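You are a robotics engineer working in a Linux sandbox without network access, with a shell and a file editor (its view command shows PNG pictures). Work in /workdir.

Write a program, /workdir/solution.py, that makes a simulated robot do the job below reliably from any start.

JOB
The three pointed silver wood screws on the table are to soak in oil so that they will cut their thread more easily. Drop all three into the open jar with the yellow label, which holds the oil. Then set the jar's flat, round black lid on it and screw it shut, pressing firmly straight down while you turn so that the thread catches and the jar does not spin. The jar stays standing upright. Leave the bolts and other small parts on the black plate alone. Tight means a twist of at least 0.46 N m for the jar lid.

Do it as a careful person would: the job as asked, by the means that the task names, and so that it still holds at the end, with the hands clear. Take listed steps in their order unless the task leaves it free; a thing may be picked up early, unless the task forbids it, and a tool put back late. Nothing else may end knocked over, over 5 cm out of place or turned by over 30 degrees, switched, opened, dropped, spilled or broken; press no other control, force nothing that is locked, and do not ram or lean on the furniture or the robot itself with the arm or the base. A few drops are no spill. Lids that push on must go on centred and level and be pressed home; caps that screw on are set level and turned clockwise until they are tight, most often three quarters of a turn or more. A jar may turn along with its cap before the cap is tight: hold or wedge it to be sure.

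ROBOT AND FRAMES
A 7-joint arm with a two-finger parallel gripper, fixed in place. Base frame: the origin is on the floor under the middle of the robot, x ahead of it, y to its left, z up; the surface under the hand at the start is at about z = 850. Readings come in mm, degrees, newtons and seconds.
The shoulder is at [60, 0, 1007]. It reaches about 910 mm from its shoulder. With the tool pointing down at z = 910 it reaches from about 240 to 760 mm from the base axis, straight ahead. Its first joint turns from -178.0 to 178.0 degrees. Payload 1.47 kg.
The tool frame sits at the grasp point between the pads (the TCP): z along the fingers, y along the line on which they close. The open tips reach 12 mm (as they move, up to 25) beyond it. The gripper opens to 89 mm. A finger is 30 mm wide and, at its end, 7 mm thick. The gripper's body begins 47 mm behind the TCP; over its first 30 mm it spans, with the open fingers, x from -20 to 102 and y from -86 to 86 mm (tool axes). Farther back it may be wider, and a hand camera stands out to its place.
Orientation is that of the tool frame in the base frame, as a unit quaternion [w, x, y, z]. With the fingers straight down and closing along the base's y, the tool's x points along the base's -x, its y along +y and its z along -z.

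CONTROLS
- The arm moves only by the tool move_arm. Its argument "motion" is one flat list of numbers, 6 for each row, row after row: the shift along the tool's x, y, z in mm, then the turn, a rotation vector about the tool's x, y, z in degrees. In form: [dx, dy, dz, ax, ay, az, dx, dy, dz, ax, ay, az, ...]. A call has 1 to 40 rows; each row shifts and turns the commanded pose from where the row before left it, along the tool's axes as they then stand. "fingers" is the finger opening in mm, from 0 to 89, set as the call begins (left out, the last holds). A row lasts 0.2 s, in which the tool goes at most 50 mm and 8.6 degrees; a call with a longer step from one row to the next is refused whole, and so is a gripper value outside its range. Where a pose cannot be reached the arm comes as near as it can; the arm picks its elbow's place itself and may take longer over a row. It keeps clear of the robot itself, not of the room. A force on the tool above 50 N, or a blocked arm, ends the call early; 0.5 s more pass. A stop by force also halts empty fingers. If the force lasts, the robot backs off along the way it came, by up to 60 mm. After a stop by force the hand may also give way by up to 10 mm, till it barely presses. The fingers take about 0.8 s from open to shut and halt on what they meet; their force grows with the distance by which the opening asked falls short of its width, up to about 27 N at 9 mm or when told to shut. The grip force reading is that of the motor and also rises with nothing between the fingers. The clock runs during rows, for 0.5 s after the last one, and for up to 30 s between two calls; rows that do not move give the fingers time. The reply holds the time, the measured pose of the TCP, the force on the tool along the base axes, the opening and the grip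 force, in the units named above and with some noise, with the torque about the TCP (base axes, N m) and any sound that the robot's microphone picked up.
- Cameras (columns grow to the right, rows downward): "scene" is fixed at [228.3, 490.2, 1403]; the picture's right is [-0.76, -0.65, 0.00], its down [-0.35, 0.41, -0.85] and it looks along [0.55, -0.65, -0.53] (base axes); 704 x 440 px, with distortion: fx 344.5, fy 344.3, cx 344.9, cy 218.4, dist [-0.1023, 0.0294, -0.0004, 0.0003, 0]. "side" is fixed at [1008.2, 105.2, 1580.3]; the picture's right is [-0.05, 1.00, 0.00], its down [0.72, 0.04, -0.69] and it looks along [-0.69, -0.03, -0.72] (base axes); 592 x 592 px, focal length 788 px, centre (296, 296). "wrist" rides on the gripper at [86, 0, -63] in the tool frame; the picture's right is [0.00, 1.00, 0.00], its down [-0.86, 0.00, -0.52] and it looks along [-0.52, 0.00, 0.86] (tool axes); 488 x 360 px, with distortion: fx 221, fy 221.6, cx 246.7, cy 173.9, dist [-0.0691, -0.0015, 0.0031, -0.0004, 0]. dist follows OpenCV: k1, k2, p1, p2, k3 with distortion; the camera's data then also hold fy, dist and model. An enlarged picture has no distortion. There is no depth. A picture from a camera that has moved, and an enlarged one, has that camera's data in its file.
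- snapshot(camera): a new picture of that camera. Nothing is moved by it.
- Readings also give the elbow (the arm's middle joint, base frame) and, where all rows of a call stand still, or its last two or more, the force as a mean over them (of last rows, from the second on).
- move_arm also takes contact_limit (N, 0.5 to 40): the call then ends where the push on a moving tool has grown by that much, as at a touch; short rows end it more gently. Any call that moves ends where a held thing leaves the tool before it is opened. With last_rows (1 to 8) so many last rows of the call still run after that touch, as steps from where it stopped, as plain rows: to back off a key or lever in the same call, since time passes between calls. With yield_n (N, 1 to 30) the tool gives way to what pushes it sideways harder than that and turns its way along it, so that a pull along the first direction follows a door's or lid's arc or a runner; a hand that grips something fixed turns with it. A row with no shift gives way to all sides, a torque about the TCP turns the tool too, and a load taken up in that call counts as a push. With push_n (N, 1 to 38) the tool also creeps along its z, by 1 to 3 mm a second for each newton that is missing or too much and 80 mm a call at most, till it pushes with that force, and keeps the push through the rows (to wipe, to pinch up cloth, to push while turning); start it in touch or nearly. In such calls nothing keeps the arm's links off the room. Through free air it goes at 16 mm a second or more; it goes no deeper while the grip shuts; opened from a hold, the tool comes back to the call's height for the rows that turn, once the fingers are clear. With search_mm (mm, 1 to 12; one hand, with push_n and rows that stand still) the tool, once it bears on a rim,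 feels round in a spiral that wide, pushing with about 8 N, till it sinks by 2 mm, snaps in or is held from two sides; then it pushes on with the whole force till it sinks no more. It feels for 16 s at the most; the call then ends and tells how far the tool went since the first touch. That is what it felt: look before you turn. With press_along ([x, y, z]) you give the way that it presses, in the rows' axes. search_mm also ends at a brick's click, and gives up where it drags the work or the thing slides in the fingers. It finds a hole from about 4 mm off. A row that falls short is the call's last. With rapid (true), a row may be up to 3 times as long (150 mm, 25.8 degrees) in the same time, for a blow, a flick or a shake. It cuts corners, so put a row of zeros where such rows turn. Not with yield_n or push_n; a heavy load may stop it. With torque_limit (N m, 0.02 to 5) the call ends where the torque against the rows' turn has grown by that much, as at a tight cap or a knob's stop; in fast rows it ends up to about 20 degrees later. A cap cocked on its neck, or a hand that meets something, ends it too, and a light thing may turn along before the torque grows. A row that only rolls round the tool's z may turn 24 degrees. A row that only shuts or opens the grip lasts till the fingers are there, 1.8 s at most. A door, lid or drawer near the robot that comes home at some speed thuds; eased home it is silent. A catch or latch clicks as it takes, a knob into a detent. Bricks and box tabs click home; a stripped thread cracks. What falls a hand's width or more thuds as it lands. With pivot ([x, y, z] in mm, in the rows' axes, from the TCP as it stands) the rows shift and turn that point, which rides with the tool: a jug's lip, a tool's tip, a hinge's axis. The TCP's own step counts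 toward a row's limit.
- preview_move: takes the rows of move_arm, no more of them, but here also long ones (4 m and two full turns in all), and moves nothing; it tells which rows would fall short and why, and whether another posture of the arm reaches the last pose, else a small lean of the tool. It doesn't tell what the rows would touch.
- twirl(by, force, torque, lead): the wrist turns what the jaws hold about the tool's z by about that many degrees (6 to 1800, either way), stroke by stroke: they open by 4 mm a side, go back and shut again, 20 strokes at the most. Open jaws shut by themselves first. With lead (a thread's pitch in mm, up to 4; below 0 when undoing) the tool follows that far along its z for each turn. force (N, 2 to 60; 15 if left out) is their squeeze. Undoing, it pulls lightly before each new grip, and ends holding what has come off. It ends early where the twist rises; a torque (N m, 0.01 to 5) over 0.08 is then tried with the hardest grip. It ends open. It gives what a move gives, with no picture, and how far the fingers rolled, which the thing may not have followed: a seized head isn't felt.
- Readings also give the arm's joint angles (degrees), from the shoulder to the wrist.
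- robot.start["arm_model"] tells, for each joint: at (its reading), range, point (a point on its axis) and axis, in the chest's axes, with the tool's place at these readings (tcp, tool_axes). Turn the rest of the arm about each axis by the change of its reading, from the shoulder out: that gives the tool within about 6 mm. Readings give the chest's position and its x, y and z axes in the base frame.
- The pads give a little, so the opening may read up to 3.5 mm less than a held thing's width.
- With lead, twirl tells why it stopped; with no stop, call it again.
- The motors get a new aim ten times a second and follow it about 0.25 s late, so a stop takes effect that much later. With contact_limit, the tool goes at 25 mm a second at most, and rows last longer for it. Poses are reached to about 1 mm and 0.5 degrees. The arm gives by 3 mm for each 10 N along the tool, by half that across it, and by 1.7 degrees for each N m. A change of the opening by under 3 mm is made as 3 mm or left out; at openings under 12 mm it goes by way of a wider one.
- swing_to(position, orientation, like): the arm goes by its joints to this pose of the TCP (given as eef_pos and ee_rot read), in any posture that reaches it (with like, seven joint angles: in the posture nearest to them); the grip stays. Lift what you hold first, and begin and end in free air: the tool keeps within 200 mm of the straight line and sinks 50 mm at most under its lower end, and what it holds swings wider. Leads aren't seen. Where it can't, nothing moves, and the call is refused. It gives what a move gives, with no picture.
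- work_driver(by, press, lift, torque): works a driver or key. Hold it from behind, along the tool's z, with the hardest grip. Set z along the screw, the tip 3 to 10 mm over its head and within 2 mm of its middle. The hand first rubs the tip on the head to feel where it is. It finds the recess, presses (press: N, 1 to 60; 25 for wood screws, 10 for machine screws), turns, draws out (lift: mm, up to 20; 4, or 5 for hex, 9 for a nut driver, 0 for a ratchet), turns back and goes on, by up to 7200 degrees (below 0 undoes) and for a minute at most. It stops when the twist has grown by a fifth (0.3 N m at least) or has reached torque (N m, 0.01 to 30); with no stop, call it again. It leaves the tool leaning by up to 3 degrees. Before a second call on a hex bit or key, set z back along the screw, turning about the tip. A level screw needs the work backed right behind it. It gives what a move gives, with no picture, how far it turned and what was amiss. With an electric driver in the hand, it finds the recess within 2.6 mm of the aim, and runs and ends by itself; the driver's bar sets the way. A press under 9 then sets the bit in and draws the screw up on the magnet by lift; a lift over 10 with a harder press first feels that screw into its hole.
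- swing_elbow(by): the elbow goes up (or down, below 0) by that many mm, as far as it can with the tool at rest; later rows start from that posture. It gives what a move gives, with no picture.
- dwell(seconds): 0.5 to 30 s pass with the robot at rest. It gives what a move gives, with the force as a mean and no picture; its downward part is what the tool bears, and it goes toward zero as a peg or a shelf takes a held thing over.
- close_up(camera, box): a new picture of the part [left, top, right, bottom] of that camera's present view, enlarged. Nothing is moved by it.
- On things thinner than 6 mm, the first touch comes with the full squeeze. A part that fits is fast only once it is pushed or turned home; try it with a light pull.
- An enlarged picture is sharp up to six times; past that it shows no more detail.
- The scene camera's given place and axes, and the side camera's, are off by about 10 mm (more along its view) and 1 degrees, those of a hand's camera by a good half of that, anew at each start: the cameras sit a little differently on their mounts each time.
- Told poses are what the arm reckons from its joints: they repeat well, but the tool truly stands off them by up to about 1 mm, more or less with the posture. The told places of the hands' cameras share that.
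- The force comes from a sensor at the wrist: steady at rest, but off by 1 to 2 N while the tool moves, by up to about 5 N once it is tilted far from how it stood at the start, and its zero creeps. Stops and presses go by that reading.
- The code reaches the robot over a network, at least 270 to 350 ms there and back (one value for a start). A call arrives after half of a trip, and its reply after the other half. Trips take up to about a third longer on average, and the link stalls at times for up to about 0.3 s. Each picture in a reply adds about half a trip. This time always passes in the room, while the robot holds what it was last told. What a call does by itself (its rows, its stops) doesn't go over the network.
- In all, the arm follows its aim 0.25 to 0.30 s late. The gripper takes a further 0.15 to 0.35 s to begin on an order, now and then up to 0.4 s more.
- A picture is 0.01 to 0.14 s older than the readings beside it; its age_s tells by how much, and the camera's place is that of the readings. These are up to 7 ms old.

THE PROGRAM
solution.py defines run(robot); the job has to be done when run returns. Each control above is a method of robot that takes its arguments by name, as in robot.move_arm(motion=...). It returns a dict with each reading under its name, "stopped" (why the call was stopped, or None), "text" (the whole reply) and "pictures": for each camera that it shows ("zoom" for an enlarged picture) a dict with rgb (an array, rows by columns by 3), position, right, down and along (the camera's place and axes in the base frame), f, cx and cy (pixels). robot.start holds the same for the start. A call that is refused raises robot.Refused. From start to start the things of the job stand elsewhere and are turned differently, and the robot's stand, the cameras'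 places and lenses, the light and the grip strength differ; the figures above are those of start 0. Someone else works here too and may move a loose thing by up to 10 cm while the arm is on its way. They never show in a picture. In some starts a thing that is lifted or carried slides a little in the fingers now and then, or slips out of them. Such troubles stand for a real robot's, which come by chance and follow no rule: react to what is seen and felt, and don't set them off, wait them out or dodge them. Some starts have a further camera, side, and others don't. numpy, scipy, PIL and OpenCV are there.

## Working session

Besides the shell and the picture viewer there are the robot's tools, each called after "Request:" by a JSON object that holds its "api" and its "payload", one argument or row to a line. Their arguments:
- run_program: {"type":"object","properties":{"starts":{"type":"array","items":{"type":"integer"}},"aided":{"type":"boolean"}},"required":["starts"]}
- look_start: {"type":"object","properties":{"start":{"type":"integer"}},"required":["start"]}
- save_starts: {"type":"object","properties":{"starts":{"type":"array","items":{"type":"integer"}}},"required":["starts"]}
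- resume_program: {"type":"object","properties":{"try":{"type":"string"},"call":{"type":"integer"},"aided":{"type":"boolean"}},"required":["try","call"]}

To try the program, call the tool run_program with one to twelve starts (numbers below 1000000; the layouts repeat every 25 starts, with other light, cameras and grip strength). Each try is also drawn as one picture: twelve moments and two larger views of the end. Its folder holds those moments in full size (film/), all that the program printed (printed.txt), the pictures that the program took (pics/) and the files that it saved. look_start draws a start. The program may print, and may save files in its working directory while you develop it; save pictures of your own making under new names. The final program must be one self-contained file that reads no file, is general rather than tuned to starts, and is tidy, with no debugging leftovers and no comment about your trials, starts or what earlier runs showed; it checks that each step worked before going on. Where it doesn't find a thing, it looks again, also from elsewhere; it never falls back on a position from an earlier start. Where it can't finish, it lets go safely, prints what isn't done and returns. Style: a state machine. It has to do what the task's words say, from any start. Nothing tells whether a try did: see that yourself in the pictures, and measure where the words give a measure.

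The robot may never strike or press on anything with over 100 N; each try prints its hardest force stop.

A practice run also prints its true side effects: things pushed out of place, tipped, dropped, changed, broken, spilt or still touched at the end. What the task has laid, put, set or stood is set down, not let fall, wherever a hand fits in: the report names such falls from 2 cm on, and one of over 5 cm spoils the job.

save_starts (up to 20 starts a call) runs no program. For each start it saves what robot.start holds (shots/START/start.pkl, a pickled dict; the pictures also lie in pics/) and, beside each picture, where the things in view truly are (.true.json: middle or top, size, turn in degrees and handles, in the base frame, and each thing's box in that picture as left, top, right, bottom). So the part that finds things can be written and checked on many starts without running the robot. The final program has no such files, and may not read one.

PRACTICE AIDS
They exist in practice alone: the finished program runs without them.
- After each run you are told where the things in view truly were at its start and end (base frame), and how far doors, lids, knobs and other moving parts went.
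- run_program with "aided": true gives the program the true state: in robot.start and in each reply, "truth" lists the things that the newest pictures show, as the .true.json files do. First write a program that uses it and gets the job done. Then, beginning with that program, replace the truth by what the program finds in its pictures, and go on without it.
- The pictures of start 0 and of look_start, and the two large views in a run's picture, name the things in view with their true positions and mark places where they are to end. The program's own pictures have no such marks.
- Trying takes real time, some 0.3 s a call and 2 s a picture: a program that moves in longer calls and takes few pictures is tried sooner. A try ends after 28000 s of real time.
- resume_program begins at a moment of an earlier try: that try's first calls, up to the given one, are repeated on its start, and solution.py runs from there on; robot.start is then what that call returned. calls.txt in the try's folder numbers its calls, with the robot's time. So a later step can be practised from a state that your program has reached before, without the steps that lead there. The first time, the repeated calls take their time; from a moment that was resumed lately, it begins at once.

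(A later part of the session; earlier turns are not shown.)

Request:
{"api": "run_program", "payload": {
  "starts": [8,10,11,13,14,37],
  "aided": true
}}

```text
start 8: the program ran to its end; ended at 898 s after 445 calls; force stops 2, the hardest at 52 N; side effects: none; picture: runs/051_start8/film.png
truly, at the start (base frame, mm): wood screw middle [442.0, -51.0, 854.0], turned 69.0 degrees; ink jar middle [627.0, 90.0, 895.0], turned 68.0 degrees; wood screw middle [719.0, -189.0, 854.0], turned -45.0 degrees; wood screw middle [489.0, -255.0, 854.0], turned -125.0 degrees; jar lid middle [438.0, 57.0, 857.0], turned -45.0 degrees; long tape strip middle [462.0, 229.0, 857.0], its own corners [[343.0, 306.0, 860.0], [546.0, 121.0, 883.0], [580.0, 154.0, 874.0], [376.0, 341.0, 864.0]], 100% lying open
truly, at the end (base frame, mm): wood screw middle [630.0, 97.0, 857.0], turned -89.0 degrees; ink jar middle [627.0, 103.0, 895.0], turned -79.0 degrees; wood screw middle [641.0, 105.0, 857.0], turned -80.0 degrees; wood screw middle [618.0, 80.0, 860.0], turned 160.0 degrees; jar lid middle [627.0, 103.0, 936.0], turned -88.0 degrees; short tape strip middle [549.0, 224.0, 855.0], its own corners [[503.0, 257.0, 851.0], [576.0, 177.0, 866.0], [594.0, 192.0, 863.0], [521.0, 273.0, 852.0]], 100% lying open; short tape strip middle [578.0, 254.0, 852.0], its own corners [[527.0, 276.0, 852.0], [616.0, 213.0, 860.0], [630.0, 232.0, 857.0], [541.0, 296.0, 852.0]], 100% lying open; cloth tape roll middle [827.0, 99.0, 874.0], turned -45.0 degrees; release paper middle [495.0, 262.0, 859.0], its own corners [[324.0, 305.0, 863.0], [548.0, 102.0, 893.0], [666.0, 220.0, 862.0], [442.0, 424.0, 887.0]], 100% lying open; long tape strip middle [462.0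, 229.0, 857.0], its own corners [[343.0, 306.0, 860.0], [546.0, 121.0, 883.0], [580.0, 154.0, 874.0], [376.0, 341.0, 864.0]], 100% lying open; cardboard spacer middle [798.0, -34.0, 852.0], turned -37.0 degrees; ink spatula middle [661.0, 350.0, 857.0], turned 127.0 degrees; cardboard spacer middle [758.0, -121.0, 852.0], turned -51.0 degrees; cardboard spacer middle [839.0, -72.0, 852.0], turned -20.0 degrees; short tape strip middle [451.0, 316.0, 854.0], its own corners [[400.0, 340.0, 861.0], [486.0, 273.0, 852.0], [501.0, 292.0, 851.0], [415.0, 358.0, 865.0]], 100% lying open; short tape strip middle [480.0, 345.0, 856.0], its own corners [[435.0, 376.0, 868.0], [509.0, 298.0, 851.0], [526.0, 314.0, 851.0], [453.0, 392.0, 871.0]], 100% lying open
misfit 0.21354511003193874 [-1.14  4.47 -4.33  0.12  0.23  0.22]
silver 261.75
silver 568.75
silver 656.0
sunk 8.59887169932847
top 946.6
top 943.9
TIGHTEN: the fingers gave way under the press
top 943.8
top 943.8
TIGHTEN: the press didn't build up
top 943.8
top 943.8
TIGHTEN: stopped in row 5: the force on the tool passed its limit at 51 N (the readings are from after the stop); the commanded pose is now the measured one
top 944.0
top 944.0
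TIGHTEN: the fingers gave way under the press
top 943.8
top 943.7
TIGHTEN: the lid doesn't bear on the rim
top 943.6
top 943.8
TIGHTEN: stopped in row 5: the force on the tool passed its limit at 52 N (the readings are from after the stop); the commanded pose is now the measured one
Not done: the lid is on, but wasn't felt to reach 0.46 N m.

start 10: the program ran to its end; ended at 569 s after 298 calls; force stops 0; side effects: none; picture: runs/051_start10/film.png
truly, at the start (base frame, mm): wood screw middle [464.0, -130.0, 854.0], turned 21.0 degrees; ink jar middle [641.0, 109.0, 895.0], turned -69.0 degrees; wood screw middle [646.0, -154.0, 854.0], turned 58.0 degrees; wood screw middle [673.0, -272.0, 854.0], turned 71.0 degrees; jar lid middle [368.0, 127.0, 857.0], turned -45.0 degrees
truly, at the end (base frame, mm): wood screw middle [635.0, 105.0, 857.0], turned -42.0 degrees; ink jar middle [638.0, 101.0, 895.0], turned -172.0 degrees; wood screw middle [632.0, 87.0, 857.0], turned -25.0 degrees; wood screw middle [662.0, 103.0, 857.0], turned 89.0 degrees; jar lid middle [638.0, 101.0, 936.0], turned -57.0 degrees; cloth tape roll middle [757.0, 170.0, 874.0], turned -45.0 degrees; cardboard spacer middle [727.0, 37.0, 852.0], turned -37.0 degrees; cardboard spacer middle [687.0, -51.0, 852.0], turned -51.0 degrees; cardboard spacer middle [769.0, -2.0, 852.0], turned -20.0 degrees; cardboard spacer middle [730.0, -87.0, 852.0], turned -33.0 degrees; short tape strip middle [478.0, 295.0, 855.0], its own corners [[432.0, 327.0, 851.0], [505.0, 247.0, 866.0], [523.0, 263.0, 863.0], [450.0, 343.0, 852.0]], 100% lying open; short tape strip middle [508.0, 324.0, 852.0], its own corners [[456.0, 347.0, 852.0], [545.0, 283.0, 860.0],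 [559.0, 302.0, 857.0], [470.0, 366.0, 852.0]], 100% lying open; battery charger middle [924.0, 220.0, 879.0], turned -59.0 degrees; ink spatula middle [590.0, 421.0, 857.0], turned 127.0 degrees; release paper middle [424.0, 333.0, 859.0], its own corners [[254.0, 375.0, 863.0], [478.0, 172.0, 893.0], [595.0, 291.0, 862.0], [372.0, 494.0, 887.0]], 100% lying open; long tape strip middle [391.0, 300.0, 857.0], its own corners [[273.0, 377.0, 860.0], [476.0, 192.0, 883.0], [509.0, 225.0, 874.0], [306.0, 411.0, 864.0]], 100% lying open
misfit 0.1635097743903105 [ 3.17 -5.92 -2.17  0.36 -0.07 -0.01]
silver 314.75
silver 577.5
silver 756.25
sunk 8.399999999999977
top 947.0
top 944.2
TIGHTEN: the fingers gave way under the press
top 944.1
top 944.1
TIGHTEN: the fingers gave way under the press
top 944.0
top 944.1
Done: the screws are in the oil and the lid is tight.

start 11: the program ran to its end; ended at 436 s after 230 calls; force stops 1, the hardest at 52 N; side effects: none; picture: runs/051_start11/film.png
truly, at the start (base frame, mm): wood screw middle [635.0, -116.0, 854.0], turned -72.0 degrees; ink jar middle [680.0, 49.0, 895.0], turned -2.0 degrees; wood screw middle [679.0, -167.0, 854.0], turned -74.0 degrees; wood screw middle [450.0, -110.0, 854.0], turned -170.0 degrees; long tape strip middle [462.0, 300.0, 857.0], its own corners [[343.0, 377.0, 860.0], [546.0, 192.0, 883.0], [580.0, 225.0, 874.0], [376.0, 411.0, 864.0]], 100% lying open; jar lid middle [438.0, 127.0, 857.0], turned -45.0 degrees; release paper middle [495.0, 333.0, 859.0], its own corners [[324.0, 375.0, 863.0], [548.0, 172.0, 893.0], [666.0, 291.0, 862.0], [442.0, 494.0, 887.0]], 100% lying open; short tape strip middle [451.0, 387.0, 854.0], its own corners [[400.0,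 411.0, 861.0], [486.0, 344.0, 852.0], [501.0, 363.0, 851.0], [415.0, 429.0, 865.0]], 100% lying open; short tape strip middle [549.0, 295.0, 855.0], its own corners [[503.0, 327.0, 851.0], [576.0, 248.0, 866.0], [594.0, 263.0, 863.0], [521.0, 343.0, 852.0]], 100% lying open; short tape strip middle [480.0, 416.0, 856.0], its own corners [[435.0, 447.0, 868.0], [509.0, 368.0, 851.0], [526.0, 385.0, 851.0], [453.0, 462.0, 871.0]], 100% lying open; short tape strip middle [578.0, 325.0, 852.0], its own corners [[527.0, 347.0, 852.0], [615.0, 283.0, 860.0], [630.0, 302.0, 857.0], [541.0, 366.0, 852.0]], 100% lying open
truly, at the end (base frame, mm): wood screw middle [677.0, 69.0, 857.0], turned 7.0 degrees; ink jar middle [678.0, 54.0, 895.0], turned -45.0 degrees; wood screw middle [675.0, 39.0, 857.0], turned -14.0 degrees; wood screw middle [673.0, 78.0, 857.0], turned -173.0 degrees; jar lid middle [678.0, 54.0, 936.0], turned 2.0 degrees; cardboard spacer middle [798.0, 37.0, 852.0], turned -37.0 degrees; cardboard spacer middle [758.0, -51.0, 852.0], turned -51.0 degrees; cloth tape roll middle [827.0, 170.0, 874.0], turned -45.0 degrees; cardboard spacer middle [839.0, -2.0, 852.0], turned -20.0 degrees; cardboard spacer middle [801.0, -87.0, 852.0], turned -33.0 degrees; short tape strip middle [549.0, 295.0, 855.0], its own corners [[503.0, 327.0, 851.0], [576.0, 248.0, 866.0], [594.0, 263.0, 863.0], [521.0, 343.0, 852.0]], 100% lying open; short tape strip middle [578.0, 325.0, 852.0], its own corners [[527.0, 347.0, 852.0], [615.0, 283.0, 860.0], [630.0, 302.0, 857.0], [541.0, 366.0, 852.0]], 100% lying open; long tape strip middle [462.0, 300.0, 857.0], its own corners [[343.0, 377.0, 860.0], [546.0, 192.0, 883.0], [580.0, 225.0, 874.0], [376.0, 411.0, 864.0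]], 100% lying open; release paper middle [495.0, 333.0, 859.0], its own corners [[324.0, 375.0, 863.0], [548.0, 172.0, 893.0], [666.0, 291.0, 862.0], [442.0, 494.0, 887.0]], 100% lying open; battery charger middle [994.0, 220.0, 879.0], turned -59.0 degrees; ink spatula middle [661.0, 421.0, 857.0], turned 127.0 degrees
misfit 0.38953372695533434 [ 1.26 -1.52 -8.14  0.33  0.16 -0.94]
silver 225.75
silver 481.5
silver 610.75
sunk 8.000749339082176
top 947.6
top 944.8
TIGHTEN: stopped in row 5: the force on the tool passed its limit at 52 N (the readings are from after the stop); the commanded pose is now the measured one
top 944.8
top 944.7
Done: the screws are in the oil and the lid is tight.

start 13: the program ran to its end; ended at 812 s after 421 calls; force stops 3, the hardest at 53 N; side effects: none; picture: runs/051_start13/film.png
truly, at the start (base frame, mm): wood screw middle [472.0, -114.0, 854.0], turned -56.0 degrees; ink jar middle [707.0, -49.0, 895.0], turned -1.0 degrees; wood screw middle [694.0, 164.0, 854.0], turned -54.0 degrees; wood screw middle [513.0, -103.0, 854.0], turned 151.0 degrees; jar lid middle [474.0, 92.0, 857.0], turned -45.0 degrees; long tape strip middle [497.0, 265.0, 857.0], its own corners [[379.0, 341.0, 860.0], [582.0, 156.0, 883.0], [615.0, 190.0, 874.0], [412.0, 376.0, 864.0]], 100% lying open
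truly, at the end (base frame, mm): wood screw middle [706.0, -25.0, 857.0], turned -142.0 degrees; ink jar middle [715.0, -37.0, 895.0], turned 165.0 degrees; wood screw middle [727.0, -46.0, 857.0], turned -129.0 degrees; wood screw middle [700.0, -37.0, 857.0], turned 40.0 degrees; jar lid middle [715.0, -37.0, 936.0], turned -151.0 degrees; cardboard spacer middle [793.0, -86.0, 852.0], turned -51.0 degrees; cardboard spacer middle [833.0, 2.0, 852.0], turned -37.0 degrees; cardboard spacer middle [837.0, -122.0, 852.0], turned -33.0 degrees; cardboard spacer middle [875.0, -37.0, 852.0], turned -20.0 degrees; cloth tape roll middle [863.0, 135.0, 874.0], turned -45.0 degrees; short tape strip middle [584.0, 260.0, 855.0], its own corners [[538.0, 292.0, 851.0], [612.0, 212.0, 866.0], [629.0, 228.0, 863.0], [556.0, 308.0, 852.0]], 100% lying open; short tape strip middle [614.0, 289.0, 852.0], its own corners [[562.0, 312.0, 852.0], [651.0, 248.0, 860.0], [665.0, 267.0, 857.0], [576.0, 331.0, 852.0]], 100% lying open; long tape strip middle [497.0, 265.0, 857.0], its own corners [[379.0, 341.0, 860.0], [582.0, 156.0, 883.0], [615.0, 190.0, 874.0], [412.0, 376.0, 864.0]], 100% lying open; release paper middle [530.0, 298.0, 859.0], its own corners [[360.0, 340.0, 863.0], [584.0, 137.0, 893.0], [701.0, 255.0, 862.0], [478.0, 459.0, 887.0]], 100% lying open
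misfit 0.1126366839544461 [ 1.78 -1.92  6.68  0.16  0.02  0.37]
silver 324.0
silver 642.25
silver 748.5
sunk 8.901015103770419
top 946.9
top 943.9
TIGHTEN: stopped in row 4: the force on the tool passed its limit at 53 N (the readings are from after the stop); the commanded pose is now the measured one
top 944.0
top 944.1
TIGHTEN: stopped in row 5: the force on the tool passed its limit at 52 N (the readings are from after the stop); the commanded pose is now the measured one
top 944.1
top 944.0
TIGHTEN: the lid doesn't bear on the rim
top 944.1
RUN_DOWN: the arm fell short of a pose
top 943.9
top 943.8
TIGHTEN: the fingers gave way under the press
top 944.1
top 944.0
TIGHTEN: stopped in row 5: the force on the tool passed its limit at 53 N (the readings are from after the stop); the commanded pose is now the measured one
top 944.0
top 944.1
TIGHTEN: the fingers gave way under the press
Not done: the lid is on, but wasn't felt to reach 0.46 N m.

start 14: the program ran to its end; ended at 402 s after 211 calls; force stops 0; side effects: none; picture: runs/051_start14/film.png
truly, at the start (base frame, mm): wood screw middle [474.0, 70.0, 854.0], turned 139.0 degrees; ink jar middle [626.0, 231.0, 895.0], turned -160.0 degrees; wood screw middle [568.0, -240.0, 854.0], turned 109.0 degrees; wood screw middle [627.0, 71.0, 854.0], turned 2.0 degrees; jar lid middle [368.0, 127.0, 857.0], turned -45.0 degrees; long tape strip middle [391.0, 300.0, 857.0], its own corners [[273.0, 377.0, 860.0], [476.0, 191.0, 883.0], [509.0, 225.0, 874.0], [306.0, 411.0, 864.0]], 100% lying open; release paper middle [424.0, 333.0, 859.0], its own corners [[254.0, 375.0, 863.0], [478.0, 172.0, 893.0], [595.0, 290.0, 862.0], [372.0, 494.0, 887.0]], 100% lying open; short tape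 strip middle [478.0, 295.0, 855.0], its own corners [[432.0, 327.0, 851.0], [506.0, 247.0, 866.0], [524.0, 263.0, 863.0], [450.0, 343.0, 852.0]], 100% lying open; short tape strip middle [380.0, 387.0, 854.0], its own corners [[330.0, 411.0, 861.0], [416.0, 344.0, 852.0], [431.0, 362.0, 851.0], [345.0, 429.0, 865.0]], 100% lying open; short tape strip middle [508.0, 324.0, 852.0], its own corners [[456.0, 347.0, 852.0], [545.0, 283.0, 860.0], [559.0, 302.0, 857.0], [470.0, 366.0, 852.0]], 100% lying open
truly, at the end (base frame, mm): wood screw middle [641.0, 227.0, 857.0], turned -113.0 degrees; ink jar middle [626.0, 233.0, 895.0], turned 180.0 degrees; wood screw middle [612.0, 240.0, 857.0], turned 66.0 degrees; wood screw middle [625.0, 218.0, 860.0], turned 125.0 degrees; jar lid middle [626.0, 233.0, 936.0], turned 38.0 degrees; cloth tape roll middle [757.0, 170.0, 874.0], turned -45.0 degrees; short tape strip middle [508.0, 324.0, 852.0], its own corners [[456.0, 347.0, 852.0], [545.0, 283.0, 860.0], [559.0, 302.0, 857.0], [470.0, 366.0, 852.0]], 100% lying open; short tape strip middle [478.0, 295.0, 855.0], its own corners [[432.0, 327.0, 851.0], [506.0, 247.0, 866.0], [524.0, 263.0, 863.0], [450.0, 343.0, 852.0]], 100% lying open; ink spatula middle [590.0, 421.0, 857.0], turned 127.0 degrees; release paper middle [424.0, 333.0, 859.0], its own corners [[254.0, 375.0, 863.0], [478.0, 172.0, 893.0], [595.0, 290.0, 862.0], [372.0, 494.0, 887.0]], 100% lying open; cardboard spacer middle [727.0, 37.0, 852.0], turned -37.0 degrees; long tape strip middle [391.0, 300.0, 857.0], its own corners [[273.0, 377.0, 860.0], [476.0, 191.0, 883.0], [509.0, 225.0, 874.0], [306.0, 411.0, 864.0]], 100% lying open; cardboard spacer middle [769.0, -2.0, 852.0], turned -20.0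 degrees; short tape strip middle [410.0, 416.0, 856.0], its own corners [[364.0, 447.0, 868.0], [438.0, 368.0, 851.0], [456.0, 385.0, 851.0], [382.0, 462.0, 871.0]], 100% lying open; battery charger middle [924.0, 220.0, 879.0], turned -59.0 degrees; short tape strip middle [380.0, 387.0, 854.0], its own corners [[330.0, 411.0, 861.0], [416.0, 344.0, 852.0], [431.0, 362.0, 851.0], [345.0, 429.0, 865.0]], 100% lying open
misfit 0.1838892632353522 [ 3.69 -0.02 -1.78 -0.31  0.2  -0.01]
PICK_SCREW: the fingers didn't shut on a screw
silver 0.0
silver 319.25
silver 602.0
silver 721.5
sunk 8.80174020027846
top 946.7
top 944.1
Done: the screws are in the oil and the lid is tight.

start 37: the program ran to its end; ended at 587 s after 306 calls; force stops 1, the hardest at 50 N; side effects: none; picture: runs/051_start37/film.png
truly, at the start (base frame, mm): wood screw middle [93.0, 444.0, 854.0], turned 93.0 degrees; ink jar middle [413.0, 549.0, 895.0], turned 82.0 degrees; wood screw middle [410.0, 260.0, 854.0], turned 55.0 degrees; wood screw middle [559.0, 335.0, 854.0], turned -54.0 degrees; squeegee middle [596.0, 102.0, 861.0], turned -45.0 degrees
truly, at the end (base frame, mm): wood screw middle [406.0, 570.0, 857.0], turned 16.0 degrees; ink jar middle [409.0, 555.0, 895.0], turned -11.0 degrees; wood screw middle [414.0, 551.0, 857.0], turned -6.0 degrees; wood screw middle [428.0, 539.0, 860.0], turned -128.0 degrees; jar lid middle [409.0, 555.0, 936.0], turned -59.0 degrees; cardboard spacer middle [475.0, 444.0, 852.0], turned -51.0 degrees; cardboard spacer middle [515.0, 532.0, 852.0], turned -37.0 degrees; cardboard spacer middle [556.0, 493.0, 852.0], turned -20.0 degrees; cardboard spacer middle [518.0, 408.0, 852.0], turned -33.0 degrees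; cloth tape roll middle [544.0, 665.0, 874.0], turned -45.0 degrees; short tape strip middle [266.0, 790.0, 855.0], its own corners [[220.0, 822.0, 851.0], [293.0, 742.0, 866.0], [311.0, 758.0, 863.0], [238.0, 838.0, 852.0]], 100% lying open; long tape strip middle [179.0, 795.0, 857.0], its own corners [[60.0, 872.0, 860.0], [263.0, 686.0, 883.0], [297.0, 720.0, 874.0], [93.0, 906.0, 864.0]], 100% lying open; release paper middle [212.0, 828.0, 859.0], its own corners [[41.0, 870.0, 863.0], [265.0, 667.0, 893.0], [383.0, 785.0, 862.0], [159.0, 989.0, 887.0]], 100% lying open; battery charger middle [711.0, 715.0, 879.0], turned -59.0 degrees
misfit 0.3008593027664005 [ 2.07  4.37  8.36 -0.34  0.02 -0.57]
silver 286.5
silver 474.25
silver 717.75
sunk 8.396358466072229
top 946.7
top 943.8
TIGHTEN: stopped in row 4: the force on the tool passed its limit at 50 N (the readings are from after the stop); the commanded pose is now the measured one
top 943.8
top 944.1
TIGHTEN: the lid doesn't bear on the rim
top 944.0
top 944.0
Done: the screws are in the oil and the lid is tight.
```

```bash
cd /workdir && cat main.py
```

```text
"""Drop three wood screws into the jar of oil, then screw the jar's lid on tight.

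Everything is found with the wrist camera, which is first calibrated on the jar's mouth.
Units are mm, degrees, N and N m; places are in the base frame unless said otherwise.
"""
import collections
import enum
import itertools

import cv2
import numpy as np
from scipy import ndimage, optimize
from scipy.spatial.transform import Rotation

# The job and its things.
SCREW_COUNT = 3
TIGHT_TWIST = 0.46
TABLE = 850.0
SCREW_Z = TABLE + 3             # axis of a screw that lies on the table
JAR_RADIUS = 38.0
JAR_RIM = TABLE + 90
JAR_NECK = TABLE + 78           # level of the amber disc that shows in the open mouth
LID_HEIGHT = 15.0
LID_WIDTH = 68.5
LID_FACE_RADIUS = 32.5          # the flat top, inside the ribs
LID_SEATED = JAR_RIM + 6.5      # top of the lid when it sits on the neck, not yet turned
LID_HOME = JAR_RIM + 3.5        # top of the lid when it is screwed down

# The robot.
SHOULDER = np.array([60.0, 0.0, 1007.0])
WRIST_BEHIND, WRIST_ASIDE = 247.0, 76.0     # the wrist's centre, from the TCP
ARM_SPAN = 636.0                # farthest that the wrist's centre is taken from the shoulder
WORK_RANGE = (190.0, 850.0)     # distance from the shoulder's axis within which things count
OPEN = 89.0
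TIP = 25.0                      # fingertips beyond the TCP, when nearly shut
CLEAR_Z = 1010.0                # TCP height at which the hand passes over everything
TIPS_APART = 20.0               # opening at which the fingertips press on the lid and turn it
TIGHT_PRESS = 46.0              # short of the 50 N at which the arm stops itself
FLICK = (-10, -25.7, 25.7, 10, 0)           # a back-swing, then a sharp clockwise turn
STILL = [0.0] * 6


class Setback(Exception):
    """A step didn't work; the state machine recovers and tries again."""


# ---------------------------------------------------------------- geometry

def turned(vector):
    return Rotation.from_rotvec(np.asarray(vector, float), degrees=True).as_matrix()


def turn_of(matrix):
    return Rotation.from_matrix(matrix).as_rotvec(degrees=True)


def heading(angle):
    return np.array([np.cos(np.radians(angle)), np.sin(np.radians(angle))])


def bearing(vector):
    return float(np.degrees(np.arctan2(vector[1], vector[0])))


def polar(place):
    """Distance from the shoulder's axis, and azimuth about it."""
    offset = np.asarray(place, float)[:2] - SHOULDER[:2]
    return float(np.hypot(*offset)), bearing(offset)


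def from_polar(radius, azimuth):
    return SHOULDER[:2] + radius * heading(azimuth)


def distance(a, b):
    return float(np.linalg.norm(np.subtract(a, b)))


class Pose:
    """The TCP's place, the tool's yaw, and the lean of the fingers from straight down.

    The yaw isn't wrapped: less the place's azimuth it lies between 0 and 360, the two ends
    of the last joint's travel. At 180 the camera stands outward of the hand.
    """

    def __init__(self, place, yaw, lean=(0.0, 0.0)):
        self.place = np.asarray(place, float)
        self.yaw = yaw
        self.lean = np.asarray(lean, float)
        self.axes = (turned([lean[1], -lean[0], 0]) @ turned([0, 0, yaw])
                     @ np.diag([-1.0, 1.0, -1.0]))

    @classmethod
    def bringing(cls, tool_point, place, yaw, lean=(0.0, 0.0)):
        """The pose that brings a point of the tool to a place."""
        return cls(place - cls(place, yaw, lean).axes @ tool_point, yaw, lean)

    def shifted(self, shift):
        return Pose(self.place + shift, self.yaw, self.lean)

    def backed(self, by):
        return self.shifted(-by * self.axes[:, 2])

    def at_least(self, z):
        return self.shifted([0, 0, max(0.0, z - self.place[2])])

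    def overreach(self):
        forward = self.axes[:, 2]
        offset = self.place - WRIST_BEHIND * forward - SHOULDER
        along = offset @ forward
        return np.hypot(along, distance(offset, along * forward) - WRIST_ASIDE) - ARM_SPAN

    def within_reach(self):
        """This pose, drawn in toward the robot as far as the arm needs."""
        pose = self
        for _ in range(4):
            pose = pose.shifted([*(-max(0.0, pose.overreach()) * heading(polar(pose.place)[1])), 0])
        return pose

    def clearance(self, jar, opening):
        """Gap between the hand, taken as a few boxes, and the jar."""
        boxes = [(-15, 15, opening / 2 + 9, -10, TIP),                  # fingers
                 (-15, 15, opening / 2 + 25, -30, -10),                 # lower links
                 (-15, 15, min(opening / 2 + 50, 88), -70, -30),        # upper links
                 (-32, 32, 55, -150, -38),                              # body
                 (-58, -28, 22, -120, -68),                             # box on the body
                 (68, 110, 20, -90, -45)]                               # camera
        points = np.concatenate([np.mgrid[x0:x1:4j, -y:y:9j, z0:z1:4j].reshape(3, -1).T
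                                 for x0, x1, y, z0, z1 in boxes]) @ self.axes.T + self.place
        aside = np.linalg.norm(points[:, :2] - jar, axis=1) - JAR_RADIUS
        return float(np.maximum(aside, points[:, 2] - JAR_RIM).min())


def plan_grasp(place, yaws, opening, jar, failed_yaws):
    """The most nearly upright pose that brings the fingertips to a place, and how far behind
    it the hand can hover. The whole way in is in reach and clear of the jar."""
    azimuth = polar(place)[1]
    leans = [(0.0, 0.0)] + [tilt * heading(azimuth + way) for tilt in range(3, 46, 3)
                            for way in range(0, 360, 20)]
    choices = []
    for yaw, lean, hover in itertools.product(yaws, leans, (100, 50)):
        pitch, roll = np.dot(lean, -heading(yaw)), np.dot(lean, heading(yaw + 90))
        cost = abs(roll) + 0.4 * abs(pitch) + abs(yaw - azimuth - 180) / 120 + (100 - hover) / 10
        cost += 4 * sum(abs(yaw - failed) < 25 for failed in failed_yaws)
        choices.append((cost, yaw, lean, pitch, hover))
    for _, yaw, lean, pitch, hover in sorted(choices, key=lambda choice: choice[0]):
        # Pitched fingers reach down with one corner, so the grip moves toward that corner.
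        corner = -np.sign(pitch) * max(0.0, 15 - 80 / max(abs(pitch), 1e-6))
        pose = Pose.bringing([corner, 0, TIP - 2], place, yaw, lean)
        back = pose.backed(hover)
        if max(pose.overreach(), back.overreach()) > 0:
            continue
        rise = back.at_least(CLEAR_Z).within_reach().place - back.place
        way_in = itertools.chain((pose.backed(part * hover) for part in (0, 1 / 3, 2 / 3)),
                                 (back.shifted(part * rise) for part in (0, 1 / 3, 2 / 3)))
        if all(step.clearance(jar, opening) > 6 for step in way_in):
            return pose, hover
    raise Setback("no grasp is both in reach and clear of the jar")


# ---------------------------------------------------------------- pictures

class View:
    """An enlarged wrist picture, with the camera's mounting error (shift, turn) taken out."""

    def __init__(self, picture, error):
        self.picture = picture
        axes = np.column_stack([picture["right"], picture["down"], picture["along"]])
        self.place = np.asarray(picture["position"], float) + axes @ error[:3]
        self.axes = axes @ turned(error[3:])
        self.middle = np.array([picture["cx"], picture["cy"]])

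    def pixel(self, points):
        rays = (np.asarray(points, float) - self.place) @ self.axes
        return self.middle + self.picture["f"] * rays[..., :2] / np.maximum(rays[..., 2:], 1e-3)

    def point(self, pixel, z):
        ray = self.axes @ [*((pixel - self.middle) / self.picture["f"]), 1]
        return self.place[:2] + ray[:2] * (z - self.place[2]) / ray[2]


class Plan:
    """A view redrawn to scale on a level plane: a patch of a size, in cells of so many mm."""

    def __init__(self, view, centre, size, z, cell, angle=0.0):
        self.cell = cell
        self.axes = np.column_stack([heading(angle), heading(angle + 90)])
        half = np.round(np.broadcast_to(size, 2) / 2 / cell).astype(int)
        self.origin = np.asarray(centre[:2], float) - self.axes @ half * cell
        columns, rows = np.meshgrid(*(np.arange(2 * n + 1) for n in half))
        points = np.dstack([self.xy(columns, rows), np.full(rows.shape, z)])
        pixels = view.pixel(points).astype(np.float32)
        whole = view.picture["rgb"].astype(np.float32)
        rgb = cv2.remap(whole, pixels, None, cv2.INTER_CUBIC,
                        borderMode=cv2.BORDER_REPLICATE).clip(0, 255)
        self.seen = ((pixels > 1) & (pixels < np.array(whole.shape[1::-1]) - 2)).all(axis=2)
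        # Both channels are relative to the picture's median, which is the grey bench.
        self.light = self._light(rgb) - np.median(self._light(whole))
        self.warmth = self._warmth(rgb) - np.median(self._warmth(whole))

    @staticmethod
    def _light(rgb):
        return np.log(rgb.mean(axis=2) + 12)

    @staticmethod
    def _warmth(rgb):
        return np.log((rgb[..., 0] + 5) / (rgb[..., 2] + 5))

    def xy(self, column, row):
        return self.origin + np.stack([column, row], axis=-1) @ self.axes.T * self.cell

    def blur(self, image, mm):
        return cv2.GaussianBlur(image.astype(np.float32), (0, 0), mm / self.cell)


def correlate(image, kernel):
    return cv2.filter2D(image.astype(np.float32), -1, kernel.astype(np.float32),
                        borderType=cv2.BORDER_CONSTANT)


def best_circle(plan, image, radii, allowed, brighter_inside):
    """Score (0 to 1) and centre of the circle along which the image's edges lie best."""
    down, right = np.gradient(plan.blur(image, 1.2 * plan.cell))
    slope = right + 1j * down
    grain = np.median(np.abs(slope[plan.seen])) + 1e-6 if plan.seen.any() else 1.0
    # Squaring the edge directions makes a rising and a falling edge count alike.
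    power, floor = (1, 3 * grain) if brighter_inside else (2, 1.2 * grain)
    edges = plan.seen * (-slope / np.hypot(np.abs(slope), floor)) ** power
    scores = []
    for radius in radii:
        n = int(radius / plan.cell) + 4
        offset = np.arange(-n, n + 1)[None, :] + 1j * np.arange(-n, n + 1)[:, None]
        ring = np.exp(-0.5 * ((np.abs(offset) - radius / plan.cell) / 0.9) ** 2)
        kernel = ring / ring.sum() * np.exp(1j * power * np.angle(offset))
        scores.append(allowed * (correlate(edges.real, kernel.real)
                                 + correlate(edges.imag, kernel.imag)))
    score = max(scores, key=np.max)
    if score.max() <= 0:
        return 0.0, plan.origin
    patches, _ = ndimage.label(score > 0.8 * score.max())
    row, column = ndimage.center_of_mass(score - 0.8 * score.max(), patches,
                                         patches.flat[score.argmax()])
    return float(score.max()), plan.xy(column, row)


def find_mouth(view, near, size, cell):
    """Middle of the open jar's mouth, a dark amber disc with the yellow label beside it."""
    plan = Plan(view, near, size, JAR_NECK, cell)
    amber = plan.seen & (plan.blur(plan.warmth, 1.5) > 0.22) & (plan.light < 0.45)
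    label = plan.seen & (plan.warmth > 0.45) & (plan.light > 0.2)
    allowed = (plan.blur(amber, 12) > 0.5) & (plan.blur(label, 25) > 0.0005)
    score, centre = best_circle(plan, plan.warmth.clip(-0.1, 0.6),
                                np.arange(25.5, 30.1, cell), allowed, True)
    return centre if score > 0.72 else None


def mouth_under_fingers(view, jar, angle):
    """Whether amber shows on both sides of the fingers, which point along an angle."""
    plan = Plan(view, jar, 60, JAR_NECK, 1.0, angle)
    along, across = np.meshgrid(np.arange(-30, 31), np.arange(-30, 31))
    ring = (np.hypot(along, across) < 26) & (along > 8)
    amber = plan.seen & (plan.warmth > 0.22)
    return all(amber[ring & (side * across > 13)].mean() > 0.4 for side in (1, -1))


def silver_in_jar(view, jar):
    """Area of narrow, bright things on the jar's floor, as seen from straight above."""
    plan = Plan(view, jar, 84, TABLE + 8, 0.5)
    light = plan.blur(plan.light, 0.6)
    narrow = cv2.morphologyEx(light, cv2.MORPH_TOPHAT,
                              cv2.getStructuringElement(cv2.MORPH_ELLIPSE, (21, 21)))
    rows, columns = np.indices(light.shape)
    ring = np.hypot(rows - rows.mean(), columns - columns.mean()).round().astype(int)
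    glass = np.array(ndimage.median(narrow, ring, np.arange(ring.max() + 1)))[ring]
    silver = (narrow - glass > 0.12) & (ring * plan.cell < 32)
    return float(ndimage.binary_opening(silver, np.ones((3, 3))).sum() * plan.cell ** 2)


def find_lid(view, near, size, cell, z):
    """Middle of the lid's top at a height: a plain, dark grey disc."""
    plan = Plan(view, near, size, z, cell)
    rough = np.abs(plan.blur(plan.light, 1.2) - plan.blur(plan.light, 4))
    plain = (plan.seen & (np.abs(plan.blur(plan.warmth, 1.5)) < 0.2) & (plan.light < 0.5)
             & (rough < 0.06))
    radii = LID_FACE_RADIUS + np.arange(-1, 1.6, cell)
    score, centre = best_circle(plan, plan.light, radii, plan.blur(plain, 11) > 0.9, False)
    return centre if score > 0.58 else None


Bar = collections.namedtuple("Bar", "middle angle length sign contrast")


def standing_out(middle, left, right, sign):
    return np.minimum(sign * (middle - left), sign * (middle - right))


def trace_bar(view, middle, angle, sign, cell):
    """Follow a grey bar of a screw's size, lighter (sign 1) or darker than the ground."""
    gap = round(5.5 / cell)
    for _ in range(3):
        strip = Plan(view, middle, (150, 22), SCREW_Z, cell, angle)
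        light = ndimage.gaussian_filter(strip.light, (1.0 / cell, 1.2 / cell))
        ridge = standing_out(light[gap:-gap], light[:-2 * gap], light[2 * gap:], sign).clip(0)
        ridge *= strip.seen[gap:-gap]
        across, along = ((np.arange(n) - n // 2) * cell for n in ridge.shape)
        profile = ridge[np.abs(across) <= 2].max(axis=0)
        contrast = np.median(profile[np.abs(along) < 10])
        runs, _ = ndimage.label(ndimage.binary_closing(profile > 0.3 * contrast,
                                                       np.ones(int(3 / cell) | 1)))
        seed = runs[len(along) // 2]
        run = runs == seed
        if contrast < 0.1 or not seed or run.sum() * cell < 15:
            return None
        weight = ridge[:, run] ** 2 + 1e-12
        slope, offset = np.polyfit(along[run], across @ weight / weight.sum(axis=0), 1,
                                   w=np.minimum(profile[run], contrast))
        centre = along[run].mean()
        middle = middle + strip.axes @ [centre, offset + slope * centre]
        angle += np.degrees(np.arctan(slope))
    length = run.sum() * cell
    grey = abs(np.median(strip.warmth[len(strip.warmth) // 2, run])) < 0.22
    return Bar(middle, angle, length, sign, contrast) if grey and 27 < length < 66 else None


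def find_bars(view, near, size, cell):
    """Everything that may be a screw, the plainest first."""
< truncated lines 328-639 >
...rt(self):
        if self.screws_in < SCREW_COUNT:
            print(f"Not done: only {self.screws_in} of {SCREW_COUNT} screws are in the jar.")
        if not self.lid_on:
            print("Not done: the lid isn't on the jar.")
        elif not self.tight:
            print(f"Not done: the lid is on, but wasn't felt to reach {TIGHT_TWIST} N m.")
        else:
            print("Done: the screws are in the oil and the lid is tight.")

    # Looking for things.

    def search(self, near=None):
        """Views of the table, each with its middle: about a place first, then of all that
        is in reach, and then of all of it again from elsewhere."""
        stations = []
        if near is not None:
            radius, azimuth = polar(near)
            stations.append((np.clip(radius, 450, 680), azimuth, [radius]))
        stations += [(500, azimuth, [380, 660]) for azimuth in (0, 30, -30, 60, 90, -60)]
        stations += [(600, azimuth, [380, 660]) for azimuth in range(-75, 121, 30)]
        for radius, azimuth, middles in stations:
            self.arm.travel(self.eye.over(from_polar(radius, azimuth), TABLE + 420),
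                            fingers=0 if self.held else OPEN)
            for middle in (from_polar(r, azimuth) for r in middles):
                yield self.eye.zoom([*middle, TABLE], 480), middle

    def sight_jar(self, pose_for, near):
        """The jar's mouth as seen from about straight above; None if it isn't near there."""
        for _ in range(4):
            self.arm.travel(pose_for(near))
            found = find_mouth(self.eye.zoom([*near, JAR_NECK], 260), near, 300, 0.75)
            if found is None or distance(found, near) < 6:
                return found
            near = found
        return None

    def locate_jar(self, pose_for):
        found = None if self.jar is None else self.sight_jar(pose_for, self.jar)
        if found is None:
            for view, middle in self.search(self.jar):
                guess = find_mouth(view, middle, 660, 1.25)
                if guess is not None and polar(guess)[0] < WORK_RANGE[1]:
                    found = self.sight_jar(pose_for, guess)
                    if found is not None:
                        break
            else:
                raise Setback("the jar isn't to be seen")
        self.jar = found

    def above_jar(self, xy):
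        """The camera straight over the jar, and the fingers out of its way."""
        return self.eye.over(xy, JAR_NECK + 170, pitch=14)

    def sight_lid(self, near, yaw):
        """The lid's top as seen from over it with the hand upright, or None."""
        self.arm.travel(Pose([*near, self.lid_top + 105], yaw), fingers=OPEN)
        return find_lid(self.eye.zoom([*near, self.lid_top], 170), near, 130, 0.5, self.lid_top)

    # The jar.

    def find_jar(self):
        self.locate_jar(self.above_jar)
        return State.CALIBRATE

    def calibrate(self):
        sightings = []
        for side, pitch, height in ((180, 31, 190), (115, 31, 190), (110, 6, 170), (180, 6, 200),
                                    (250, 6, 170), (245, 31, 190), (180, 31, 350)):
            self.arm.travel(self.eye.over(self.jar, JAR_NECK + height, side, pitch))
            view = self.eye.zoom([*self.jar, JAR_NECK], 150)
            found = find_mouth(view, self.jar, 120, 0.4)
            if found is None:
                raise Setback("the jar's mouth went out of sight")
            sightings.append((view.picture, view.pixel([*found, JAR_NECK])))
            self.jar, misfit = self.eye.calibrate(sightings, JAR_NECK)
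        print("misfit", misfit, self.eye.error.round(2))
        if misfit > 1.5:
            raise Setback("the views of the jar don't agree")
        self.calibrated = True
        return State.FIND_SCREW

    # The screws.

    def find_screw(self):
        for view, middle in self.search(self.screw.middle if self.screw else None):
            bars = [bar for bar in find_bars(view, middle, 640, 0.6)
                    if WORK_RANGE[0] < polar(bar.middle)[0] < WORK_RANGE[1]
                    and distance(bar.middle, self.jar) > JAR_RADIUS]
            for bar in bars[:6]:
                close = self.eye.zoom([*bar.middle, SCREW_Z], 150)
                bar = trace_bar(close, bar.middle, bar.angle, bar.sign, 0.3) or bar
                if thread_end(close, bar):
                    self.screw = bar
                    return State.PICK_SCREW
        # One screw may hide another in the jar; then none is left on the table.
        if self.screws_dropped >= SCREW_COUNT:
            self.screws_in = SCREW_COUNT
            return State.FIND_LID
        raise Setback("no further screw is to be seen")

    def screw_grasp(self, bar, toward_point, opening, yaw_near=None):
        """The grasp for a screw: about its middle, with the head outside the pads."""
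        azimuth = polar(bar.middle)[1]
        yaws = [azimuth + side for side in (bar.angle - azimuth) % 180 + np.array([0, 180])
                if 35 < side < 325]
        if yaw_near is not None:
            yaws = [yaw_near + (bar.angle - yaw_near + 90) % 180 - 90]
        spot = bar.middle + toward_point * max(0.0, 21 - bar.length / 2) * heading(bar.angle)
        return plan_grasp([*spot, SCREW_Z], yaws, opening, self.jar, self.failed_yaws)

    def pick_screw(self):
        arm, bar, opening = self.arm, self.screw, 17.0
        grasp, hover = self.screw_grasp(bar, 0, opening)
        arm.travel(grasp.backed(hover), fingers=opening)
        view = self.eye.zoom([*bar.middle, SCREW_Z], 150)
        bar = trace_bar(view, bar.middle, bar.angle, bar.sign, 0.3) or bar
        toward_point = thread_end(view, bar)
        if not toward_point:
            raise Setback("the screw isn't where it was seen")
        self.screw = bar
        grasp, hover = self.screw_grasp(bar, toward_point, opening, grasp.yaw)
        self.failed_yaws.append(grasp.yaw)
        arm.go(grasp.backed(0.9 * hover))
        if arm.feel(grasp.backed(18)):
            raise Setback("something is in the way of the screw")
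        arm.go(grasp.backed(14), step=4)
        if not arm.feel(grasp.backed(-6)):
            raise Setback("the fingers found no table beside the screw")
        # Leaning sideways, the lower finger rises as it shuts; the hand goes down with it.
        sink = (opening - 5) / 2 * abs(arm.pose.axes[2, 1]) - 0.5
        arm.move([[0, 0, sink, 0, 0, 0]] + [STILL] * 7, fingers=0)
        if not 3 < arm.width < 10:
            raise Setback("the fingers didn't shut on a screw")
        self.held, self.picked_at = "screw", arm.pose
        arm.back_off(hover)
        return State.DROP_SCREW

    def drop_screw(self):
        def slanted(height):
            """The screw stands steeply over the mouth. The hand leans across the arm, which
            keeps the wrist well bent."""
            return Pose.bringing([0, 0, TIP - 3], [*self.jar, JAR_RIM + height], way + 180,
                                 55 * heading(way))

        arm = self.arm
        self.locate_jar(self.above_jar)
        way = polar(self.jar)[1] + 55
        arm.go(slanted(42))
        if arm.feel(slanted(8)):
            raise Setback("the screw met something over the jar")
        if not mouth_under_fingers(self.eye.zoom([*self.jar, JAR_NECK], 130), self.jar, way):
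            raise Setback("the jar's mouth isn't under the screw")
        if arm.width < 3:
            raise Setback("the screw has left the fingers")
        arm.grip(16)
        self.held, self.screw, self.failed_yaws = None, None, []
        self.screws_dropped += 1
        arm.go(slanted(50))
        return State.CHECK_JAR

    def check_jar(self):
        self.locate_jar(self.above_jar)
        silver = silver_in_jar(self.eye.zoom([*self.jar, TABLE + 8], 110), self.jar)
        print("silver", silver)
        if silver > self.silver + 40:
            self.screws_in += 1
        self.silver = max(self.silver, silver)
        return State.FIND_LID if self.screws_in == SCREW_COUNT else State.FIND_SCREW

    # The lid.

    def find_lid(self):
        if self.lid is not None:        # it has been handled, and may have come to lie on the jar
            self.lid_top = LID_SEATED
            if self.sight_lid(self.jar, polar(self.jar)[1] + 180) is not None:
                return State.RUN_DOWN
        self.lid_on, self.lid_top = False, TABLE + LID_HEIGHT
        for view, middle in self.search(self.lid):
            guess = find_lid(view, middle, 640, 1.0, self.lid_top)
            if guess is not None and WORK_RANGE[0] < polar(guess)[0] < WORK_RANGE[1]:
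                close = self.eye.zoom([*guess, self.lid_top], 170)
                found = find_lid(close, guess, 110, 0.5, self.lid_top)
                if found is not None:
                    self.lid = found
                    return State.PICK_LID
        raise Setback("the lid isn't to be seen")

    def pick_lid(self):
        arm = self.arm
        yaws = polar(self.lid)[1] + np.arange(60, 301, 30)
        yaw = plan_grasp([*self.lid, self.lid_top - LID_HEIGHT], yaws, OPEN, self.jar,
                         self.failed_yaws)[0].yaw
        found = self.sight_lid(self.lid, yaw)
        if found is None:
            raise Setback("the lid isn't where it was seen")
        self.lid = found
        self.failed_yaws.append(yaw)
        grasp = Pose([*self.lid, self.lid_top + 7.5], yaw)
        arm.go(grasp.backed(85))
        if arm.feel(grasp.backed(18)):
            raise Setback("something is in the way of the lid")
        arm.go(grasp.backed(16), step=4)
        if arm.feel(grasp):
            raise Setback("a finger came down on the lid")
        arm.grip(0)
        if abs(arm.width - LID_WIDTH) > 3:
            raise Setback("the fingers didn't shut on the lid")
        self.held, self.picked_at, self.failed_yaws = "lid", arm.pose, []
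        self.lid_in_hand = arm.pose.axes.T @ ([*self.lid, self.lid_top] - arm.pose.place)
        arm.back_off(60)
        return State.SEAT_LID

    def seat_lid(self):
        def beside(xy):
            azimuth = polar(xy)[1]
            return Pose([*(xy - 65 * heading(azimuth)), CLEAR_Z + 15], azimuth + 180)

        arm = self.arm
        self.locate_jar(beside)
        on_rim = Pose.bringing([self.lid_in_hand[0], 0, self.lid_in_hand[2]],
                               [*self.jar, JAR_RIM + LID_HEIGHT], polar(self.jar)[1] + 180)
        arm.go(on_rim.backed(30), on_rim.backed(14))
        if not arm.feel(on_rim.backed(-14)):
            raise Setback("the lid found no jar under it")
        if on_rim.place[2] - arm.pose.place[2] < 5:
            arm.move([STILL] * 5, push_n=14, search_mm=5)
            arm.unload()
        sunk = on_rim.place[2] - arm.pose.place[2]
        print("sunk", sunk)
        if not 4 < sunk < 14:
            raise Setback("the lid didn't slip onto the jar's neck")
        arm.grip(OPEN)
        self.held, self.lid, self.lid_top = None, self.jar, LID_SEATED
        arm.back_off(60)
        return State.RUN_DOWN

    def touch_lid(self, wound_back):
        """Set the fingertips on the lid's middle, with the wrist wound back by up to an angle,
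        and so measure the height of the lid's top."""
        arm = self.arm
        yaw = polar(self.jar)[1] + 180
        self.lid = self.sight_lid(self.jar, yaw)
        if self.lid is None:
            self.lid, self.lid_on = self.jar, False
            raise Setback("the lid isn't on the jar")
        touch = Pose([*self.lid, self.lid_top + TIP], yaw + min(wound_back, arm.roll_left[1] - 25))
        arm.go(touch.backed(45), fingers=TIPS_APART)
        arm.brace()
        arm.go(touch.backed(20), step=13)
        if not arm.feel(touch.backed(-7)):
            raise Setback("the fingers found no lid on the jar")
        self.lid_top = arm.pose.place[2] - TIP
        self.lid_on = self.lid_top < LID_SEATED + 3
        if self.lid_on:
            self.jar = self.lid
        print("top", self.lid_top)

    def run_down(self):
        """Turn the lid until it bears on the rim, pressing harder at each new try."""
        arm = self.arm
        self.touch_lid(180)
        if not self.lid_on:
            arm.let_go()
            return State.PICK_LID
        force = next(self.run_down_presses, 36.0)
        arm.build_press(force)
        while arm.twist < 0.15:
            if arm.roll_left[0] < 40:
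                raise Setback("the lid still turns freely")
            arm.bear_down(force, [9, 9, 9])
        arm.let_go()
        self.lid_top = LID_HOME
        return State.TIGHTEN

    def tighten(self):
        """The table's friction under a firm press holds the jar for most of the twist. The rest
        comes in flicks, against which the jar's own inertia holds it too."""
        arm, force = self.arm, TIGHT_PRESS
        self.touch_lid(60)
        arm.build_press(force)
        arm.bear_down(force, [5, 5, 5])
        if arm.twist < 0.2:
            raise Setback("the lid doesn't bear on the rim")
        for _ in range(18):
            arm.bear_down(force, FLICK, rapid=True)
        for _ in range(12):
            arm.bear_down(force)
            missing = max(0.02, TIGHT_TWIST + 0.025 - arm.twist)
            if arm.bear_down(force, FLICK, rapid=True, torque_limit=missing):
                self.tight = True
                return State.FINISH
        raise Setback("the twist stayed too low")

    # Setbacks, and the end.

    def get_clear(self):
        """Keep what is rightly held, let go of anything else, and draw the hand back."""
        arm = self.arm
        arm.unload()
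        if self.held:
            arm.grip(0)
            least, most = (3, 10) if self.held == "screw" else (LID_WIDTH - 4, LID_WIDTH + 4)
            if not least < arm.width < most:
                self.held = None
        if not self.held and arm.width > 2:
            arm.grip(min(OPEN, arm.width + 12))
        if arm.pose.place[2] < CLEAR_Z:
            arm.go(arm.pose.backed(30), arm.pose.backed(60).at_least(CLEAR_Z), step=20)
        arm.right_wrist()

    def put_back(self):
        """Set down what the hand holds where it was taken from."""
        arm = self.arm
        arm.travel(self.picked_at.backed(60))
        arm.feel(self.picked_at.backed(-3))
        self.held = None
        arm.let_go()

    def recover(self):
        self.get_clear()
        if not self.calibrated:
            return State.FIND_JAR
        if self.held == "screw":
            return State.DROP_SCREW
        if self.held:       # the lid may have shifted in the fingers, so it is taken anew
            self.put_back()
        if self.screws_in < SCREW_COUNT:
            return State.CHECK_JAR
        return State.RUN_DOWN if self.lid_on else State.FIND_LID

    def finish(self):
        self.get_clear()
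        if self.held:
            self.put_back()
        self.arm.go(self.arm.pose.at_least(CLEAR_Z + 80), fingers=OPEN)
        return State.END


def run(robot):
    Job(robot).run()
```

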